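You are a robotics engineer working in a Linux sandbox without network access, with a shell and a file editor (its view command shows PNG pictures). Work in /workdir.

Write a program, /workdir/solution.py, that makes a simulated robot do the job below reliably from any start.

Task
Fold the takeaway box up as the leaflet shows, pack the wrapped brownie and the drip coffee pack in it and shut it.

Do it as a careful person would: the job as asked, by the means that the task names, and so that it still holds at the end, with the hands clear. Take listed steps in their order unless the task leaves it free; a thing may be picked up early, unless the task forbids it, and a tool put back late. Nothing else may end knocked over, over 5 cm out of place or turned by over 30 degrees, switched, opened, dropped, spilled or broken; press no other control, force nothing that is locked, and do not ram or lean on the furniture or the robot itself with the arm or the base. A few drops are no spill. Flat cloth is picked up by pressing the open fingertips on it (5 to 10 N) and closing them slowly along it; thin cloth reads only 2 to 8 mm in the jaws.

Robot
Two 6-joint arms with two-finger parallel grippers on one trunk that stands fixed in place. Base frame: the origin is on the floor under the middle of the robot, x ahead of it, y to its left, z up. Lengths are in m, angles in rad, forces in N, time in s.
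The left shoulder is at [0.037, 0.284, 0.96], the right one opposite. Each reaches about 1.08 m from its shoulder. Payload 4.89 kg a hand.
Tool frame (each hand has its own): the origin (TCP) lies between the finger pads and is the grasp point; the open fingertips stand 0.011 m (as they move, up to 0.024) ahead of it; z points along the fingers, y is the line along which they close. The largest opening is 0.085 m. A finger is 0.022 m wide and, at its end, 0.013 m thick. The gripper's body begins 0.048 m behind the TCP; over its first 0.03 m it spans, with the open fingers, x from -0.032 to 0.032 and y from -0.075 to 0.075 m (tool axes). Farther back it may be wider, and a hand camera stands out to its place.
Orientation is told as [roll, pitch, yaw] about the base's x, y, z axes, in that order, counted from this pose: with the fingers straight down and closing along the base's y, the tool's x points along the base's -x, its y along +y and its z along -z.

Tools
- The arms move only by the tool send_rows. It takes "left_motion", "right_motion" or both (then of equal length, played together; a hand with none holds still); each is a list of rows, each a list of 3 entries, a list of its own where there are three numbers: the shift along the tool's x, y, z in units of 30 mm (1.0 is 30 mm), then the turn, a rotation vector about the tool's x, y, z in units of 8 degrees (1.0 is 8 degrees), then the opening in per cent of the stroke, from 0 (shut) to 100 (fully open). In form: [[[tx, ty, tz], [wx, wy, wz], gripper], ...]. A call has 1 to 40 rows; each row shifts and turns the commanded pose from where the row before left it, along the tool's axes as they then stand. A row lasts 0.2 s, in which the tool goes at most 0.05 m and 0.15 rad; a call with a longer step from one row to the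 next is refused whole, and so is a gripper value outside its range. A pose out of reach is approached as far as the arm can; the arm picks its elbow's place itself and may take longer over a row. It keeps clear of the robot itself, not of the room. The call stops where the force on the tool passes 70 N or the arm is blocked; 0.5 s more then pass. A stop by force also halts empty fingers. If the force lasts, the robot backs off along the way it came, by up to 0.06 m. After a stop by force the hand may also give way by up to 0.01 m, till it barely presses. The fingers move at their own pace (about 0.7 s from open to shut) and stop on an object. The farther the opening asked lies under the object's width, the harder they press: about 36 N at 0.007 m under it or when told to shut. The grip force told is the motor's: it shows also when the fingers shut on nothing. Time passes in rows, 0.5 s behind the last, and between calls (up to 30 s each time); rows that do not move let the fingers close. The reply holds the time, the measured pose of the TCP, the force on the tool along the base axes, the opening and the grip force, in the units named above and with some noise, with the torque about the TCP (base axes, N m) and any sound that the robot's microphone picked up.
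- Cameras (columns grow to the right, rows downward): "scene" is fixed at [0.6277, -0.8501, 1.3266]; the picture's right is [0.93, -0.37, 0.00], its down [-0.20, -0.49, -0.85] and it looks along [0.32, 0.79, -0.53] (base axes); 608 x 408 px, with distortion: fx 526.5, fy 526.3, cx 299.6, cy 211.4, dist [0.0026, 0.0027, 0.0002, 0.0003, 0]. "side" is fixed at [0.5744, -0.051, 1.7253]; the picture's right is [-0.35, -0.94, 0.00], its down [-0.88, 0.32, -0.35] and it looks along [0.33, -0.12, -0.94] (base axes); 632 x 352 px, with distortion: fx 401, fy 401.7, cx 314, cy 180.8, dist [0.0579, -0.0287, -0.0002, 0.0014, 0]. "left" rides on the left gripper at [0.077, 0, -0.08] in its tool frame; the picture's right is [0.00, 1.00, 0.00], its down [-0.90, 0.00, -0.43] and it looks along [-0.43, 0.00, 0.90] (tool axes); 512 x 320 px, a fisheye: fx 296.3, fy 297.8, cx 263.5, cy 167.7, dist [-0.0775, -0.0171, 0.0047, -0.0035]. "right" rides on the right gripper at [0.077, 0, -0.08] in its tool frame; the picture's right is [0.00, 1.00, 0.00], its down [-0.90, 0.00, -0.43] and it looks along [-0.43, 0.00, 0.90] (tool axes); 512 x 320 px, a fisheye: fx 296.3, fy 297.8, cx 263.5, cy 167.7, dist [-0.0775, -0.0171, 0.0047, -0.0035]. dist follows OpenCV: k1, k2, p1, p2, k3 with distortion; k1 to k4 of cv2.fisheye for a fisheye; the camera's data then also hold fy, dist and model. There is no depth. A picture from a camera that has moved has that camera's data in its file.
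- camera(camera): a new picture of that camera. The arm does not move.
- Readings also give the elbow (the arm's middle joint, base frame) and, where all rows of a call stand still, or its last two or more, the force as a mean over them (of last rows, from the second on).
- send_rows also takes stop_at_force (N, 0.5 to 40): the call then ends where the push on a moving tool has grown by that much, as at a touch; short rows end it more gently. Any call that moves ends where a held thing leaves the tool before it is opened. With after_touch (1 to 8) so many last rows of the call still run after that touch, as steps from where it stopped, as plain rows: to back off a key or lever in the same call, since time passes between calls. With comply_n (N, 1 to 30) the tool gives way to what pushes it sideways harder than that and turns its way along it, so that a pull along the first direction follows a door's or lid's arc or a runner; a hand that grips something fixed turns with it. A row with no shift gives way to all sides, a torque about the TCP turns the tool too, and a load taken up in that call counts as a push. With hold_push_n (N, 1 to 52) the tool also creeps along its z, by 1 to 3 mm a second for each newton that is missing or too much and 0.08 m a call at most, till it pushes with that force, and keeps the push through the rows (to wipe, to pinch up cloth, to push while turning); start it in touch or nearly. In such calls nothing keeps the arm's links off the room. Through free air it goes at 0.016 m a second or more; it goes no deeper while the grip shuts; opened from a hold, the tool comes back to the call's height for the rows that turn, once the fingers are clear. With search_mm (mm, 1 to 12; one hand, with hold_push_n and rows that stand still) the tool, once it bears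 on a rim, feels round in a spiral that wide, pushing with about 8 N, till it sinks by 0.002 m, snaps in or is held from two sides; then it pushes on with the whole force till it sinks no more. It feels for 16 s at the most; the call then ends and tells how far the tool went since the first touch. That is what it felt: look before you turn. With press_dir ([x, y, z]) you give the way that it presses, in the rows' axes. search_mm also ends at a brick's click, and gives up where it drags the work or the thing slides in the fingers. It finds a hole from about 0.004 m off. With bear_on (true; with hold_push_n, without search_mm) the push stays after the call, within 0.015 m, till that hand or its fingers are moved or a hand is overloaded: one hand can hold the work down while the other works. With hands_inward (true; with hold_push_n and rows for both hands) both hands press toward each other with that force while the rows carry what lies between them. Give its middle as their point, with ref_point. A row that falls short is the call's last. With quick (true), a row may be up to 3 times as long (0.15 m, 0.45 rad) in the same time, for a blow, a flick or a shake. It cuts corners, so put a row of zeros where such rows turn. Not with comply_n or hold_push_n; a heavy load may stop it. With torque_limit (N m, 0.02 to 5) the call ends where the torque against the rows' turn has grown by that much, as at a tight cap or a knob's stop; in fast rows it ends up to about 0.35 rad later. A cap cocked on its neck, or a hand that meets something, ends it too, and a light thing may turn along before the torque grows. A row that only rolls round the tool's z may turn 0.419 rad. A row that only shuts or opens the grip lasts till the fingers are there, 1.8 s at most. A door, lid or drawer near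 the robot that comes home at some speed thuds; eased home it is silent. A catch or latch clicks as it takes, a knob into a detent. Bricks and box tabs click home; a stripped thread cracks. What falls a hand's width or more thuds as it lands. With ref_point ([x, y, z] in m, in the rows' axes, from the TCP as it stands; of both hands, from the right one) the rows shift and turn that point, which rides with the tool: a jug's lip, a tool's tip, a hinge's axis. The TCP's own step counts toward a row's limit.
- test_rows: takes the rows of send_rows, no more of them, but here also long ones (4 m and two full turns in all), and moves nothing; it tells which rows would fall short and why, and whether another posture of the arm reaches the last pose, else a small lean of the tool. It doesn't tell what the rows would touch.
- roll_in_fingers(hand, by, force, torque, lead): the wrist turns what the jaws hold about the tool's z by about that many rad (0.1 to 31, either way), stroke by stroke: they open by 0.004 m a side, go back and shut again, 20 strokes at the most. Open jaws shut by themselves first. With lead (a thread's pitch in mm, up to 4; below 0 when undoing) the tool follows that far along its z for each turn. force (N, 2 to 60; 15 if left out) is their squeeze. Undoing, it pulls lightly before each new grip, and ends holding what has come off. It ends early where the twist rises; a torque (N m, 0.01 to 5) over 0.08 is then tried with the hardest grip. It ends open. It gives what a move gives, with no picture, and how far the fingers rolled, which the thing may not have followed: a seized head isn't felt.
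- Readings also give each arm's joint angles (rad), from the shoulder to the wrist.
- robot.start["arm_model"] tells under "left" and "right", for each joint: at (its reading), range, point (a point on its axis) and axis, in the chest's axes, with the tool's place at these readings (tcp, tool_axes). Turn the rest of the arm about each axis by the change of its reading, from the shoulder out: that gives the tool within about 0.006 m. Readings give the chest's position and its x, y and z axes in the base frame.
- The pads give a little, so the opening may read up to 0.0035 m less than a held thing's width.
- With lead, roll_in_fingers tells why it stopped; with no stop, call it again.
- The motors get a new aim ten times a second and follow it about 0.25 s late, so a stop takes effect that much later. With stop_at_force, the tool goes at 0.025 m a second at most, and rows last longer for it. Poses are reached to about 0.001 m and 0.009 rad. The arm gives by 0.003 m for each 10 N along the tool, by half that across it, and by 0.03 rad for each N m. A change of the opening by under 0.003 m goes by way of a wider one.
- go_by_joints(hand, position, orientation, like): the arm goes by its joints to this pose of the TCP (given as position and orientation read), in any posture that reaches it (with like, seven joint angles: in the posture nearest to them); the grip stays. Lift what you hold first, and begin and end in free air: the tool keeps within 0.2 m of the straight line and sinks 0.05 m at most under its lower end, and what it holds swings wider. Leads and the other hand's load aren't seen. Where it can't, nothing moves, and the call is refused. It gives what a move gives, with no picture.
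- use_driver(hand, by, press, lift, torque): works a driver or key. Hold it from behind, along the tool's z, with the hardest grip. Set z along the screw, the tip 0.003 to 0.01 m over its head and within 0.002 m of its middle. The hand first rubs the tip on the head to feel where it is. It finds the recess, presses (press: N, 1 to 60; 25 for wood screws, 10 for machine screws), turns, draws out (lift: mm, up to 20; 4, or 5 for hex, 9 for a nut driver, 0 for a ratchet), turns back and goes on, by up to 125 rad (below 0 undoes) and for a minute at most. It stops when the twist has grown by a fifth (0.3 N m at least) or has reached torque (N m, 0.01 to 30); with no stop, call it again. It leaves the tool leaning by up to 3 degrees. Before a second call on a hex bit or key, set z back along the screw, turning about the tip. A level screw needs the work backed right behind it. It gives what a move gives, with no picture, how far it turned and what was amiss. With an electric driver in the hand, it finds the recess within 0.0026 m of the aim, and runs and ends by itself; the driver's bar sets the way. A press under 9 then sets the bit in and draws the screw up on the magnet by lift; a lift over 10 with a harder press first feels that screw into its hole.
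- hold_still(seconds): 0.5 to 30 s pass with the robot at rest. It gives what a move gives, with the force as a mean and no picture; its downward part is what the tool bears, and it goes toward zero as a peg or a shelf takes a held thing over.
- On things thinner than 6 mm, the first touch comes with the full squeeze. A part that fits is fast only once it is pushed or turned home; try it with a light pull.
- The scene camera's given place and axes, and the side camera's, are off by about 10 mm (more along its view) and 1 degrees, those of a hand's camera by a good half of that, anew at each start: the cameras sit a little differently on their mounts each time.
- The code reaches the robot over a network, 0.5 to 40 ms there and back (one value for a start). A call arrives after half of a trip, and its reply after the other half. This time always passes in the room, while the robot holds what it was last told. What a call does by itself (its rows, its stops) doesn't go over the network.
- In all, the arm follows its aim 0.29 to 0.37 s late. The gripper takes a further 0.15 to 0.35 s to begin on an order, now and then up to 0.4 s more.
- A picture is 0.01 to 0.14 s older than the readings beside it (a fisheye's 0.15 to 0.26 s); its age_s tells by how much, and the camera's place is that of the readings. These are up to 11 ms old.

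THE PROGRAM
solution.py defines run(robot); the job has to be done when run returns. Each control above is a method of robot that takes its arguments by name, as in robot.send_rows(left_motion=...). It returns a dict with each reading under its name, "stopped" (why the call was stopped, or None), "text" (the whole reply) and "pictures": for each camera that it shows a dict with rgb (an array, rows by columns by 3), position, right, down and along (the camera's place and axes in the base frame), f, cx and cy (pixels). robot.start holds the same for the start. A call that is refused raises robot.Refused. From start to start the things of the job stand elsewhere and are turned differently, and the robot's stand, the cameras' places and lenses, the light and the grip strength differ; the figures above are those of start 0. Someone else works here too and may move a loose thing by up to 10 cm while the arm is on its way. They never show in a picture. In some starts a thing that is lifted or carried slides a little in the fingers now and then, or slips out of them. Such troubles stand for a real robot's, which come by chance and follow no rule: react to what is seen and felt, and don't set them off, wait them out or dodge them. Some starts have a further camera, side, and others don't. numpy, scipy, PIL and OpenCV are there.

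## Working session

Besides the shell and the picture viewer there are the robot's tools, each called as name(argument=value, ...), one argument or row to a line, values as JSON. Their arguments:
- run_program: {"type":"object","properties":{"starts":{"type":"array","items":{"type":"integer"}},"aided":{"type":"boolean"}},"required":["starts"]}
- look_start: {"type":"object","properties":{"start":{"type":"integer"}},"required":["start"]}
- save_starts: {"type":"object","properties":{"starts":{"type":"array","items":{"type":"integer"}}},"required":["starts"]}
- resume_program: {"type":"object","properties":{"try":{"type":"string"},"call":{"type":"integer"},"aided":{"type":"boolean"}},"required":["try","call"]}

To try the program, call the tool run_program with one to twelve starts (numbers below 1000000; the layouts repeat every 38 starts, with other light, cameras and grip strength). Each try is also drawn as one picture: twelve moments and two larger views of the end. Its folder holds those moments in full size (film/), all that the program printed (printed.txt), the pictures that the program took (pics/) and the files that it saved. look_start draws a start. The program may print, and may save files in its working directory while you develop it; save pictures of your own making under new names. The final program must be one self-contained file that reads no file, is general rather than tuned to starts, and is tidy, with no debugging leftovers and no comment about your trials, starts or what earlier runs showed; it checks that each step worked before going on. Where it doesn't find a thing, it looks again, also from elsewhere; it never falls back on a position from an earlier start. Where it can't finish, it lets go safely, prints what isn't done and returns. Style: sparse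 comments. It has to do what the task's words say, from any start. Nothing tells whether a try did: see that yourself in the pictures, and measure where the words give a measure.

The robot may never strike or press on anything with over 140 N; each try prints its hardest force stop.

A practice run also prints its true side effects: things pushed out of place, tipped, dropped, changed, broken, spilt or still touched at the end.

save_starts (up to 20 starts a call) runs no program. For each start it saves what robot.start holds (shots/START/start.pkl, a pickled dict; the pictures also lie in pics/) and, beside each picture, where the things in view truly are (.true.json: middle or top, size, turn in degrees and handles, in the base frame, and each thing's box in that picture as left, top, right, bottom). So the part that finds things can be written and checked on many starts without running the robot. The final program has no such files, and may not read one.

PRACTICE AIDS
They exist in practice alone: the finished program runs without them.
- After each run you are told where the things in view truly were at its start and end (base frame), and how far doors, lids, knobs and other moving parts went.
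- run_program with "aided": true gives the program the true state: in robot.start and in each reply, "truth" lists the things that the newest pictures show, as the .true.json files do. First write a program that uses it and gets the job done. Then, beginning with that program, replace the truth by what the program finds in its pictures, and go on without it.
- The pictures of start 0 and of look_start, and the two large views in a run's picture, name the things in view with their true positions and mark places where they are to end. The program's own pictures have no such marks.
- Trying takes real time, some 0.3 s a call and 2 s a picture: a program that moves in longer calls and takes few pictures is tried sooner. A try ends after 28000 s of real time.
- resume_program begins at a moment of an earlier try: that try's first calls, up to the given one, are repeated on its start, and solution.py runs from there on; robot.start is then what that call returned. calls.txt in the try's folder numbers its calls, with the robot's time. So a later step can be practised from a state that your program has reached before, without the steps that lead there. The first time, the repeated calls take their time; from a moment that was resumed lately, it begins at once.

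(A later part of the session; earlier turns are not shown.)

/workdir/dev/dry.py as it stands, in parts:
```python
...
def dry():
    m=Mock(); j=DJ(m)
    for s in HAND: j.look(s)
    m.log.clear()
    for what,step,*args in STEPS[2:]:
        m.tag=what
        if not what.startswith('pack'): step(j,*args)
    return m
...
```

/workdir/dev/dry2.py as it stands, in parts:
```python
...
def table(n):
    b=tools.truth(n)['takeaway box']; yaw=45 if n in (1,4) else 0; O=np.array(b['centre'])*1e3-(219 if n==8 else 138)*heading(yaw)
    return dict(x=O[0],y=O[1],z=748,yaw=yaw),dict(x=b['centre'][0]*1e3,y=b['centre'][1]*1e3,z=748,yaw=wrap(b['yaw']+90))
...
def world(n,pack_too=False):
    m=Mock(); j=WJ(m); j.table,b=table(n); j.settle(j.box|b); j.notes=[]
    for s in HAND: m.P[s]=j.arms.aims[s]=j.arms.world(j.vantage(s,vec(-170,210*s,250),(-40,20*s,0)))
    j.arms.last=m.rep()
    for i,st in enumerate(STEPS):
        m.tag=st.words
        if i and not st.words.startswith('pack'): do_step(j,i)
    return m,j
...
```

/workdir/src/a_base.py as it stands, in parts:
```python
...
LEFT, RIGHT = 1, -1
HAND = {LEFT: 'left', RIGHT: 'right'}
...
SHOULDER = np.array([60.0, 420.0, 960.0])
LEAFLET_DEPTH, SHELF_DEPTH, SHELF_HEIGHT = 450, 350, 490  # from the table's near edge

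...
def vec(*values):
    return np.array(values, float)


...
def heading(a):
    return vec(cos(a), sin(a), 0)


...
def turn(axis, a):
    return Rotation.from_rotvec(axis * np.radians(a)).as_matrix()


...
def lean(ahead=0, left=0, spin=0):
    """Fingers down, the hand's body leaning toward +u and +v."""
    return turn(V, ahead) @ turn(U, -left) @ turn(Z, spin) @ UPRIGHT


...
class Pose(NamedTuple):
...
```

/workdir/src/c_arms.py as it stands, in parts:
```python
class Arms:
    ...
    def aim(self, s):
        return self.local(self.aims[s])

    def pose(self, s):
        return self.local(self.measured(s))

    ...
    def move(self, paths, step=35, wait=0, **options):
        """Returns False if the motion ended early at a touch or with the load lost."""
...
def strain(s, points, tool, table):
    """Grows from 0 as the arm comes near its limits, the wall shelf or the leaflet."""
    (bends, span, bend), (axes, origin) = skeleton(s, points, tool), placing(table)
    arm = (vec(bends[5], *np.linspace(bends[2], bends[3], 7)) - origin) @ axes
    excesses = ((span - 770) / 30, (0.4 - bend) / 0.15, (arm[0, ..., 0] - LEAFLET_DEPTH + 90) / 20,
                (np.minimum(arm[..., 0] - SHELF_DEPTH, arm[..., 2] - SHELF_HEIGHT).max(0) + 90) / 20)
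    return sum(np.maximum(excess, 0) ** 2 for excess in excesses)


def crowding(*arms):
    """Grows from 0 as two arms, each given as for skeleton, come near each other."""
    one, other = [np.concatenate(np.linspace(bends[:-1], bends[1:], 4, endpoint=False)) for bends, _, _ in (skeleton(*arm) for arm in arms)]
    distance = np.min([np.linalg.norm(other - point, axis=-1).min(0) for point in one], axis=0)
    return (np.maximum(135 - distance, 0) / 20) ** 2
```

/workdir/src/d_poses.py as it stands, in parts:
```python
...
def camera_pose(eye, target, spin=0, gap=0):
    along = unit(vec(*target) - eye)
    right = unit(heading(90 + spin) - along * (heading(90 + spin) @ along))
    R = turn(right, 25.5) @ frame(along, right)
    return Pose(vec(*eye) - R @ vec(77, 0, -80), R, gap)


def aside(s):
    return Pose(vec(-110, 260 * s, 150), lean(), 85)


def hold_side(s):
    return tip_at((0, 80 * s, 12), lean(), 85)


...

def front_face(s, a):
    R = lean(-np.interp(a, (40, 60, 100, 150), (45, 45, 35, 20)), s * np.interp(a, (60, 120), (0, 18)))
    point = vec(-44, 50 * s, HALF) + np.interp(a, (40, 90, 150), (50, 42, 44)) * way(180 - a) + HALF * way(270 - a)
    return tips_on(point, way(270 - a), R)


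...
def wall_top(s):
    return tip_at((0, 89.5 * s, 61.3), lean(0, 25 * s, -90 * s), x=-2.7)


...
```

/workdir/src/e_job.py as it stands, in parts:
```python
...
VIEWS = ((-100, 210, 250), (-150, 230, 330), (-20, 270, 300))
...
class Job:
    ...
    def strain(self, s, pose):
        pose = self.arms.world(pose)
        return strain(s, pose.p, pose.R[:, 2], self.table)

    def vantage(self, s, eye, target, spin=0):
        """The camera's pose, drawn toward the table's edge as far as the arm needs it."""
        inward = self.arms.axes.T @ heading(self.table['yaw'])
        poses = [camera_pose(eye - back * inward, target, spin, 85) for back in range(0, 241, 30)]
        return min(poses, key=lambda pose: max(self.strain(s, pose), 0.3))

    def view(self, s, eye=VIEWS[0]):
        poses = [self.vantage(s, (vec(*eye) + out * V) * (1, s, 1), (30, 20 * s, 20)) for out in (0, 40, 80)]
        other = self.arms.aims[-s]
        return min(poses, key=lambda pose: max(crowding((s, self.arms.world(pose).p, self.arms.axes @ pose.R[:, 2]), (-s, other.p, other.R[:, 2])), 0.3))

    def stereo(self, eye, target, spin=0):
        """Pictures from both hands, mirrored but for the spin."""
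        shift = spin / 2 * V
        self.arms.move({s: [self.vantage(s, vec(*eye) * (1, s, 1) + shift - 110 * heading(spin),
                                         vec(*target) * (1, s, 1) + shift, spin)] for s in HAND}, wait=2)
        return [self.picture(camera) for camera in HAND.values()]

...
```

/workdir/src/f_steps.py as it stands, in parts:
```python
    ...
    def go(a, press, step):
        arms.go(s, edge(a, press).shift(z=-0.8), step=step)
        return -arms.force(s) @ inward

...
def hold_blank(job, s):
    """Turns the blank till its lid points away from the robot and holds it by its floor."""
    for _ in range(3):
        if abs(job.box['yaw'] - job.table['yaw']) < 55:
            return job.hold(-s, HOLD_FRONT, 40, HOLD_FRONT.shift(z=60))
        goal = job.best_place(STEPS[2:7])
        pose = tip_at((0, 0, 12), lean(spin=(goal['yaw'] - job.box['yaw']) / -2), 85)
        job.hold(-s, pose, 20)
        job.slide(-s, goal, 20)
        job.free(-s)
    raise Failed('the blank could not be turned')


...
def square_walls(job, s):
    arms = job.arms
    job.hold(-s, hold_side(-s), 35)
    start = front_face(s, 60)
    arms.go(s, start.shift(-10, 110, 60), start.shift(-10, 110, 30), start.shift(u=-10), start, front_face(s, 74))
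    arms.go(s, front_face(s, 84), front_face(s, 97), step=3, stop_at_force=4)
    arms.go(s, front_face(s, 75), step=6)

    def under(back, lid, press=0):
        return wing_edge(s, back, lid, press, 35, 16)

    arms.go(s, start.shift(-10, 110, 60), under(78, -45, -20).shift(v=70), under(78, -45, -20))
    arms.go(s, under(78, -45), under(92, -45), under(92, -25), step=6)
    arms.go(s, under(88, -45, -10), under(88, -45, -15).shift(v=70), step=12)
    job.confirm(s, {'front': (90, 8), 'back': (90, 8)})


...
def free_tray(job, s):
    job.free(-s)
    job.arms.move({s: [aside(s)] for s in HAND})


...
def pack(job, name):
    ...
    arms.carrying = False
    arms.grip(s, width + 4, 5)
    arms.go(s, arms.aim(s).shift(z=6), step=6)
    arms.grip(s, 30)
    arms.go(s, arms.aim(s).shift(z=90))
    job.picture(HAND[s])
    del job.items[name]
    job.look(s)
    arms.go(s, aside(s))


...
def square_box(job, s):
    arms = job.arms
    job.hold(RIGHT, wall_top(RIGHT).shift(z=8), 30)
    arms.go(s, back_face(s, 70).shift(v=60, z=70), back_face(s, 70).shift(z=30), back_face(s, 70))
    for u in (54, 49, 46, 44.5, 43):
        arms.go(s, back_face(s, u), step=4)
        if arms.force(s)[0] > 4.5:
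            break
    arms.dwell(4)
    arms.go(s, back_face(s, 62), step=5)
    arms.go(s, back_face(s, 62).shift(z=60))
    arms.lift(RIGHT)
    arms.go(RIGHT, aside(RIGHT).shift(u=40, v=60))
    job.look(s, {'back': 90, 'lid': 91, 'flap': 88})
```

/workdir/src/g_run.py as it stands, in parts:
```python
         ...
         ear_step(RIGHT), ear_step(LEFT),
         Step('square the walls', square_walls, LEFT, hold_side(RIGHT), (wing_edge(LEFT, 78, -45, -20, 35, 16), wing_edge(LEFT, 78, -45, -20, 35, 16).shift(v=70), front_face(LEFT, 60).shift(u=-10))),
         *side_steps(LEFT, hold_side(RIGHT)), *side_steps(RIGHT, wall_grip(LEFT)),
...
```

```bash
cd /workdir && python3 - <<'EOF'
p='src/c_arms.py'; s=open(p).read()
s=s.replace("np.linspace(bends[:-1], bends[1:], 4, endpoint=False)","np.linspace(bends[:-1], bends[1:], 7, dtype=np.float32)")
s=s.replace("(np.maximum(135 - distance, 0) / 20) ** 2","(np.maximum(140 - distance, 0) / 15) ** 2")
s=s.replace("""(arm[0, ..., 0] - LEAFLET_DEPTH + 90) / 20,
""","""(TRUNK_FRONT - bends[5:, ..., 0].min(0)) / 25,
                (arm[0, ..., 0] - LEAFLET_DEPTH + 90) / 20,
""").replace("near its limits, the wall shelf","near its limits, the trunk, the wall shelf")
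open(p,'w').write(s)
p='src/a_base.py'; s=open(p).read()
s=s.replace("LEAFLET_DEPTH, SHELF_DEPTH","TRUNK_FRONT = 290\nLEAFLET_DEPTH, SHELF_DEPTH")
open(p,'w').write(s)

p='src/d_poses.py'; s=open(p).read()
a=s.index("def aside("); b=s.index("def hold_side(")
s=s[:a]+s[b:]
s=s.replace("""def front_face(s, a):
    R = lean(-np.interp(a, (40, 60, 100, 150), (45, 45, 35, 20)), s""","""def front_face(s, a, tilt=45):
    R = lean(-min(tilt, np.interp(a, (60, 100, 150), (45, 35, 20))), s""")
open(p,'w').write(s)

p='src/e_job.py'; s=open(p).read()
a=s.index("    def view("); b=s.index("    def stereo(")
s=s[:a]+'''    def easiest(self, s, poses, other):
        \"\"\"The first of the poses that is within easy reach and clear of the other hand's pose.\"\"\"
        def arm(s, pose):
            return s, self.arms.world(pose).p, self.arms.axes @ pose.R[:, 2]
        return min(poses, key=lambda pose: max(self.strain(s, pose) + crowding(arm(s, pose), arm(-s, other)), 0.3))

    def view(self, s, eye=VIEWS[0]):
        yaw = self.table['yaw'] - self.box['yaw']
        spin = yaw if abs(yaw) > 55 else 0
        poses = [self.vantage(s, turn(Z, spin) @ (vec(*eye) + shift) * (1, s, 1), (30, 20 * s, 20), spin) if not spin else
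                 self.vantage(s, turn(Z, spin) @ ((vec(*eye) + shift) * (1, s, 1)), (30, 0, 0), spin)
                 for shift in ((0, 0, 0), (0, 40, 0), (60, 30, 0), (0, 80, 0), (90, 70, 0))]
        return self.easiest(s, poses, self.arms.aim(-s))

    def park(self, s, other):
        self.arms.go(s, self.easiest(s, [Pose(vec(u, v * s, 180), lean(), 85) for v in (270, 340) for u in (-90, 0, 90)], other))

'''+s[b:]
s=s.replace("""        poses = [self.vantage(s, turn(Z, spin) @ (vec(*eye) + shift) * (1, s, 1), (30, 20 * s, 20), spin) if not spin else
                 self.vantage(s, turn(Z, spin) @ ((vec(*eye) + shift) * (1, s, 1)), (30, 0, 0), spin)
""","""        poses = [self.vantage(s, turn(Z, spin) @ ((vec(*eye) + shift) * (1, s, 1)), (30, 20 * s, 20), spin)
""")
open(p,'w').write(s)

p='src/f_steps.py'; s=open(p).read()
s=s.replace("job.box['yaw']) / -2)","job.box['yaw']) / 2)")
s=s.replace("""    job.arms.move({s: [aside(s)] for s in HAND})
""","""    for s in HAND:
        job.park(s, wall_top(-s).shift(z=90))
""")
s=s.replace("    arms.go(s, aside(s))\n","    job.park(s, wall_top(-s).shift(z=90))\n")
s=s.replace("    arms.go(RIGHT, aside(RIGHT).shift(u=40, v=60))\n","    job.park(RIGHT, arms.aim(s))\n")
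s=s.replace("""    start = front_face(s, 60)
    arms.go(s, start.shift(-10, 110, 60), start.shift(-10, 110, 30), start.shift(u=-10), start, front_face(s, 74))
    arms.go(s, front_face(s, 84), front_face(s, 97), step=3, stop_at_force=4)
    arms.go(s, front_face(s, 75), step=6)
""","""    start = front_face(s, 60, 25)
    arms.go(s, start.shift(-10, 110, 60), start.shift(-10, 110, 30), start.shift(u=-10), start, front_face(s, 74, 25))
    arms.go(s, front_face(s, 84, 25), front_face(s, 97, 25), step=3, stop_at_force=4)
    arms.go(s, front_face(s, 75, 25), step=6)
""")
open(p,'w').write(s)
p='src/g_run.py'; s=open(p).read()
s=s.replace("front_face(LEFT, 60).shift(u=-10)","front_face(LEFT, 60, 25).shift(u=-10)")
open(p,'w').write(s)
p='dev/dry.py'; s=open(p).read()
s=s.replace("aside(s)","Pose(vec(-110,260*s,150),lean(),85)")
open(p,'w').write(s)
p='dev/dry2.py'; s=open(p).read()
s=s.replace("j.arms.world(j.vantage(s,vec(-170,210*s,250),(-40,20*s,0)))","(lambda P:Pose(turn(Z,j.table['yaw'])@P.p+j.arms.origin+68*heading(b['yaw']),turn(Z,j.table['yaw'])@P.R,85))(camera_pose(vec(-170,210*s,250),(-40,20*s,0)))")
open(p,'w').write(s)
EOF
python3 dev/dry2.py 1 4 0 8 2 6 7 16
```

```text
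start 1 17s raise the back:[82, 140],-8 fold the left :[82, 120],4 square the wal:[82, 160],-8 lock the left :[82, 40],-8 lock the right:[106, 40],-26 fold the left :[106, 20],22
     fold the left ears fold_ear:102 (1,) strain 30.6 clear 132 ('hand', 'w2')
     fold the left ears fold_ear:103 (1,) strain 18.1 clear 174 ('hand', 'w2')
     fold the left ears fold_ear:105 (1,) strain 13.2 clear 173 ('hand', 'w2')
     fold the left ears fold_ear:107 (1,) strain 3.3 clear 177 ('hand', 'w2')
     square the walls square_walls:122 (1,) strain 7.9 clear 22 ('hand', 'w2')
     square the walls square_walls:123 (1,) strain 0.0 clear 30 ('hand', 'w2')
     square the walls square_walls:124 (1,) strain 0.0 clear 29 ('hand', 'w2')
     square the walls square_walls:129 (1,) strain 7.9 clear 68 ('hand', 'w2')
     fold the left wing fold_wing:226 (1,) strain 1.6 clear 230 ('hand', 'w2')
start 4 14s lift the lid:[82, 80],-8 raise the back:[106, 160],-26 fold the left :[94, 100],-2 lock the right:[106, 160],-26 fold the left :[118, 120],28
     square the walls square_walls:122 (1,) strain 0.0 clear 19 ('hand', 'w2')
     square the walls square_walls:123 (1,) strain 0.0 clear 25 ('hand', 'w2')
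     square the walls square_walls:124 (1,) strain 0.0 clear 24 ('hand', 'w2')
     fold the left wing fold_wing:226 (1,) strain 4.4 clear 222 ('hand', 'w2')
start 0 11s lift the lid:[82, 0],-8 fold the left :[94, 40],16
start 8 11s hold the blank:[106, -60],-14 fold the left :[106, -60],4
start 2 9s raise the back:[106, 0],-8 fold the left :[82, 0],-2
start 6 8s lift the lid:[94, -20],-8 fold the left :[82, -20],-2
start 7 9s lift the lid:[94, 0],-8 fold the left :[94, 0],4
start 16 14s lift the lid:[82, -20],-8 raise the back:[94, -20],-14 fold the left :[94, -20],10
```

```bash
cd /workdir; ls; wc -l src/*.py; cat mk.sh lg.sh; cat src/a_base.py src/c_arms.py
```

```text
__pycache__
dev
lg.sh
mk.sh
pics
runs
shots
solution.py
src
start0
tools.py
v
  105 src/a_base.py
  203 src/b_vision.py
  162 src/c_arms.py
  149 src/d_poses.py
  242 src/e_job.py
  418 src/f_steps.py
   46 src/g_run.py
 1325 total
#!/bin/bash
# mk.sh LAST [run step]
cd /workdir
(cat src/*.py dev/wrap.py; echo; echo "LAST = ${1:-99}"; if [ -n "$2" ]; then echo "RESUME = $(cat runs/$2*/state_$(printf %02d $3).txt)"; else echo "RESUME = None"; fi) > solution.py
python3 -m py_compile solution.py
[ -n "$2" ] && echo $(basename runs/$2*) $(cut -c1-20 runs/$2*/state_$(printf %02d $3).txt)
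exit 0
#!/bin/bash
# lg.sh run from to
awk -v a=$2 -v b=$3 '$1>=a && $1<=b' runs/$1*/log.txt | sed -E 's/ [lr] p=[^ ]* h=[^ ]* g=[^ ]* (F=[^ ]*)/ o\1/g; s/<[a-z_]*:[0-9]*<[a-z_]*:[0-9]* / /' | cut -c1-${4:-210}
"""Folds the takeaway box, packs the coffee and the brownie and shuts the lid.

Lengths are in mm and angles in degrees. The box's frame has its origin on the board under the
middle of the floor, u toward the lid, v to the left and z up. A side s is +1 (left) or -1 (right).
"""
import re
from itertools import product
from typing import NamedTuple

import cv2
import numpy as np
from scipy.spatial.transform import Rotation

LEFT, RIGHT = 1, -1
HAND = {LEFT: 'left', RIGHT: 'right'}
U, V, Z = np.eye(3)
UPRIGHT = np.diag([-1.0, 1.0, -1.0])
SHOULDER = np.array([60.0, 420.0, 960.0])
TRUNK_FRONT = 290
LEAFLET_DEPTH, SHELF_DEPTH, SHELF_HEIGHT = 450, 350, 490  # from the table's near edge


class Failed(Exception):
    pass


def vec(*values):
    return np.array(values, float)


def unit(v):
    return v / np.linalg.norm(v, axis=-1, keepdims=True)


def sin(a):
    return np.sin(np.radians(a))


def cos(a):
    return np.cos(np.radians(a))


def way(a):
    return vec(cos(a), 0, sin(a))


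def heading(a):
    return vec(cos(a), sin(a), 0)


def wrap(a, period=360):
    return (a + period / 2) % period - period / 2


def turn(axis, a):
    return Rotation.from_rotvec(axis * np.radians(a)).as_matrix()


def frame(z, y):
    z = unit(z)
    y = unit(y - z * (y @ z))
    return np.column_stack([np.cross(y, z), y, z])


def lean(ahead=0, left=0, spin=0):
    """Fingers down, the hand's body leaning toward +u and +v."""
    return turn(V, ahead) @ turn(U, -left) @ turn(Z, spin) @ UPRIGHT


def tip_length(gap):
    return np.interp(gap, (0, 20.6, 42.9, 64, 85), (23.9, 24.0, 22.0, 17.9, 10.9))


class Pose(NamedTuple):
    p: np.ndarray
    R: np.ndarray
    gap: float = 0

    def shift(self, u=0, v=0, z=0):
        return self._replace(p=self.p + (u, v, z))

    def back(self, distance):
        return self._replace(p=self.p - distance * self.R[:, 2])

    def opened(self, gap):
        return self._replace(gap=gap)

    def height(self):
        half, tip = self.gap / 2, tip_length(self.gap)
        corners = np.abs(self.R[2, :2]) @ vec((11, 9), (half + 6.35, half + 13))
        return self.p[2] + (self.R[2, 2] * vec(tip, tip - 4) - corners).min()

    def at_height(self, z):
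        return self.shift(z=z - self.height())

    def toward(self, other, share):
        step = Rotation.from_matrix(self.R.T @ other.R).as_rotvec()
        return Pose(self.p + share * (other.p - self.p), self.R @ Rotation.from_rotvec(share * step).as_matrix(), other.gap)


def tip_at(point, R, gap=0, x=0, y=0, up=0):
    """The pose that brings the finger's point (x, y, up from its tip) to this point."""
    return Pose(vec(*point) - R @ vec(x, y, tip_length(gap) - up), R, gap)


class Arms:
    """Moves the hands through poses given in the box's frame."""

    def __init__(self, robot):
        self.robot, self.last = robot, robot.start
        self.origin, self.axes = np.zeros(3), np.eye(3)
        self.aims = {s: self.measured(s) for s in HAND}
        self.samples = {s: 0 for s in HAND}
        self.bearing = {s: False for s in HAND}
        self.carrying, self.clicks = False, 0

    def measured(self, s):
        R = Rotation.from_euler('xyz', self.last[HAND[s] + '_orientation']).as_matrix() @ UPRIGHT
        return Pose(1000 * vec(*self.last[HAND[s] + '_position']), R, self.gap(s))

    def local(self, pose):
        return Pose(self.axes.T @ (pose.p - self.origin), self.axes.T @ pose.R, pose.gap)

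    def world(self, pose):
        return Pose(self.origin + self.axes @ pose.p, self.axes @ pose.R, pose.gap)

    def aim(self, s):
        return self.local(self.aims[s])

    def pose(self, s):
        return self.local(self.measured(s))

    def gap(self, s):
        return 1000 * self.last[HAND[s] + '_opening']

    def force(self, s):
        return self.axes.T @ vec(*self.last[HAND[s] + '_wrist_force'])

    def anchor(self, s):
        self.aims[s] = self.measured(s).opened(self.aims[s].gap)
        self.samples[s] = 0

    def sample(self, paths, step):
        now, samples = {s: self.aims[s] for s in paths}, []
        for i in range(max(map(len, paths.values()))):
            goals = {s: self.world(path[min(i, len(path) - 1)]) for s, path in paths.items()}
            size = max(max(np.linalg.norm(goals[s].p - now[s].p) / step,
                           Rotation.from_matrix(now[s].R.T @ goals[s].R).magnitude() / 0.13) for s in paths)
            count = max(1, int(np.ceil(size - 1e-6)))
            samples += [{s: now[s].toward(goals[s], (j + 1) / count) for s in paths} for j in range(count)]
            now = goals
        return samples

    def rows(self, s, samples):
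        poses = [self.aims[s]] + [sample[s] for sample in samples]
        return [[(a.R.T @ (b.p - a.p) / 30).tolist(),
                 (Rotation.from_matrix(a.R.T @ b.R).as_rotvec() / np.radians(8)).tolist(),
                 float(np.clip(b.gap / 0.85, 0, 100))] for a, b in zip(poses, poses[1:])]

    def move(self, paths, step=35, wait=0, **options):
        """Returns False if the motion ended early at a touch or with the load lost."""
        samples = self.sample(paths, step)
        samples += samples[-1:] * wait
        while samples:
            part, samples = samples[:40], samples[40:]
            self.last = self.robot.send_rows(**{HAND[s] + '_motion': self.rows(s, part) for s in paths}, **options)
            stopped, short = self.last['stopped'], 'short by' in self.last['text']
            self.clicks += 'click' in self.last['text']
            for s in paths:
                self.aims[s] = part[-1][s]
                if stopped or short or 'hold_push_n' in options:
                    self.anchor(s)
                elif np.linalg.norm(self.force(s)) < 2.2:
                    # Rows are relative, so free readings are averaged into the aim to cancel its offset.
                    self.samples[s] = min(self.samples[s] + 1, 3)
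                    self.aims[s] = self.aims[s].toward(self.measured(s).opened(self.aims[s].gap), 1 / self.samples[s])
            if stopped and 'held thing' in stopped:
                if self.carrying:
                    return False
                rest = part[int(re.search(r'row (\d+)', stopped).group(1)) - 1:] + samples
                samples = self.sample({s: [self.local(sample[s]) for sample in rest] for s in paths}, step + 1)
            elif stopped and 'stop_at_force' in options:
                return False
            elif stopped:
                raise Failed('a hand was stopped: ' + stopped)
            elif short and max(np.linalg.norm(self.aims[s].p - part[-1][s].p) for s in paths) > 15:
                raise Failed('a pose is out of reach')
        return True

    def go(self, s, *path, **options):
        return self.move({s: path}, **options)

    def arrive(self, s, *path, **options):
        self.go(s, *path, **options)
        self.go(s, path[-1])

    def grip(self, s, gap, wait=4):
        self.go(s, self.aim(s).opened(gap), wait=wait)
        return self.gap(s)

    def touch(self, s, z, force=3):
        return not self.go(s, self.aim(s).at_height(z), step=3, stop_at_force=force)

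    def push(self, s, path, force, **options):
        return self.go(s, *path, hold_push_n=force, press_dir=(-path[0].R[2]).tolist(), **options)

    def bear(self, s, force, wait=7):
        self.push(s, [self.aim(s)], force, wait=wait, bear_on=True)
        self.bearing[s] = True

    def relax(self, s, force):
        for _ in range(3):
            sideways = self.force(s)[:2]
            if np.linalg.norm(sideways) < 3:
                break
            self.push(s, [self.aim(s).shift(*sideways / 2.8)], force, wait=2, bear_on=True)

    def lift(self, s, z=32):
        self.go(s, self.aim(s).shift(z=z), step=10, wait=1)
        self.anchor(s)
        self.samples[s], self.bearing[s] = 1, False

    def let_go(self, s):
        if 1 < self.gap(s) < 25:
            self.go(s, self.aim(s).shift(z=0.5))
            self.anchor(s)
            self.grip(s, self.gap(s) + 21, 3)
        elif self.bearing[s]:
            self.lift(s, 20)
        self.go(s, self.aim(s).back(75))
        self.bearing[s] = False

    def dwell(self, seconds=8):
        self.last = self.robot.hold_still(seconds=seconds)


def skeleton(s, points, tool):
    """For TCPs and tool directions: the arm's bends from shoulder to hand, its stretch and the sine of the wrist's bend."""
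    base = SHOULDER * (1, s, 1)
    wrist = points - 242 * tool - base
    bearing = np.arctan2(wrist[..., 1], wrist[..., 0]) + s * np.arcsin(133 / np.maximum(np.hypot(wrist[..., 0], wrist[..., 1]), 133))
    side = np.stack([-np.sin(bearing), np.cos(bearing), 0 * bearing], axis=-1)
    link, offset = np.cross(tool, side), -133 * s * side
    end = wrist - 99.7 * unit(link) - offset
    span = np.linalg.norm(end, axis=-1, keepdims=True)
    along = (span ** 2 + 425 ** 2 - 392 ** 2) / (2 * span)
    elbow = unit(end) * along + np.cross(unit(end), side) * np.sqrt(np.maximum(425 ** 2 - along ** 2, 0))
    return base + vec(offset, elbow + 1.3 * offset, elbow, end, end + offset, wrist, wrist + 120 * tool), span[..., 0], np.linalg.norm(link, axis=-1)


def strain(s, points, tool, table):
    """Grows from 0 as the arm comes near its limits, the trunk, the wall shelf or the leaflet."""
    (bends, span, bend), (axes, origin) = skeleton(s, points, tool), placing(table)
    arm = (vec(bends[5], *np.linspace(bends[2], bends[3], 7)) - origin) @ axes
    excesses = ((span - 770) / 30, (0.4 - bend) / 0.15, (TRUNK_FRONT - bends[5:, ..., 0].min(0)) / 25,
                (arm[0, ..., 0] - LEAFLET_DEPTH + 90) / 20,
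                (np.minimum(arm[..., 0] - SHELF_DEPTH, arm[..., 2] - SHELF_HEIGHT).max(0) + 90) / 20)
    return sum(np.maximum(excess, 0) ** 2 for excess in excesses)


def crowding(*arms):
    """Grows from 0 as two arms, each given as for skeleton, come near each other."""
    one, other = [np.concatenate(np.linspace(bends[:-1], bends[1:], 7, dtype=np.float32)) for bends, _, _ in (skeleton(*arm) for arm in arms)]
    distance = np.min([np.linalg.norm(other - point, axis=-1).min(0) for point in one], axis=0)
    return (np.maximum(140 - distance, 0) / 15) ** 2
```

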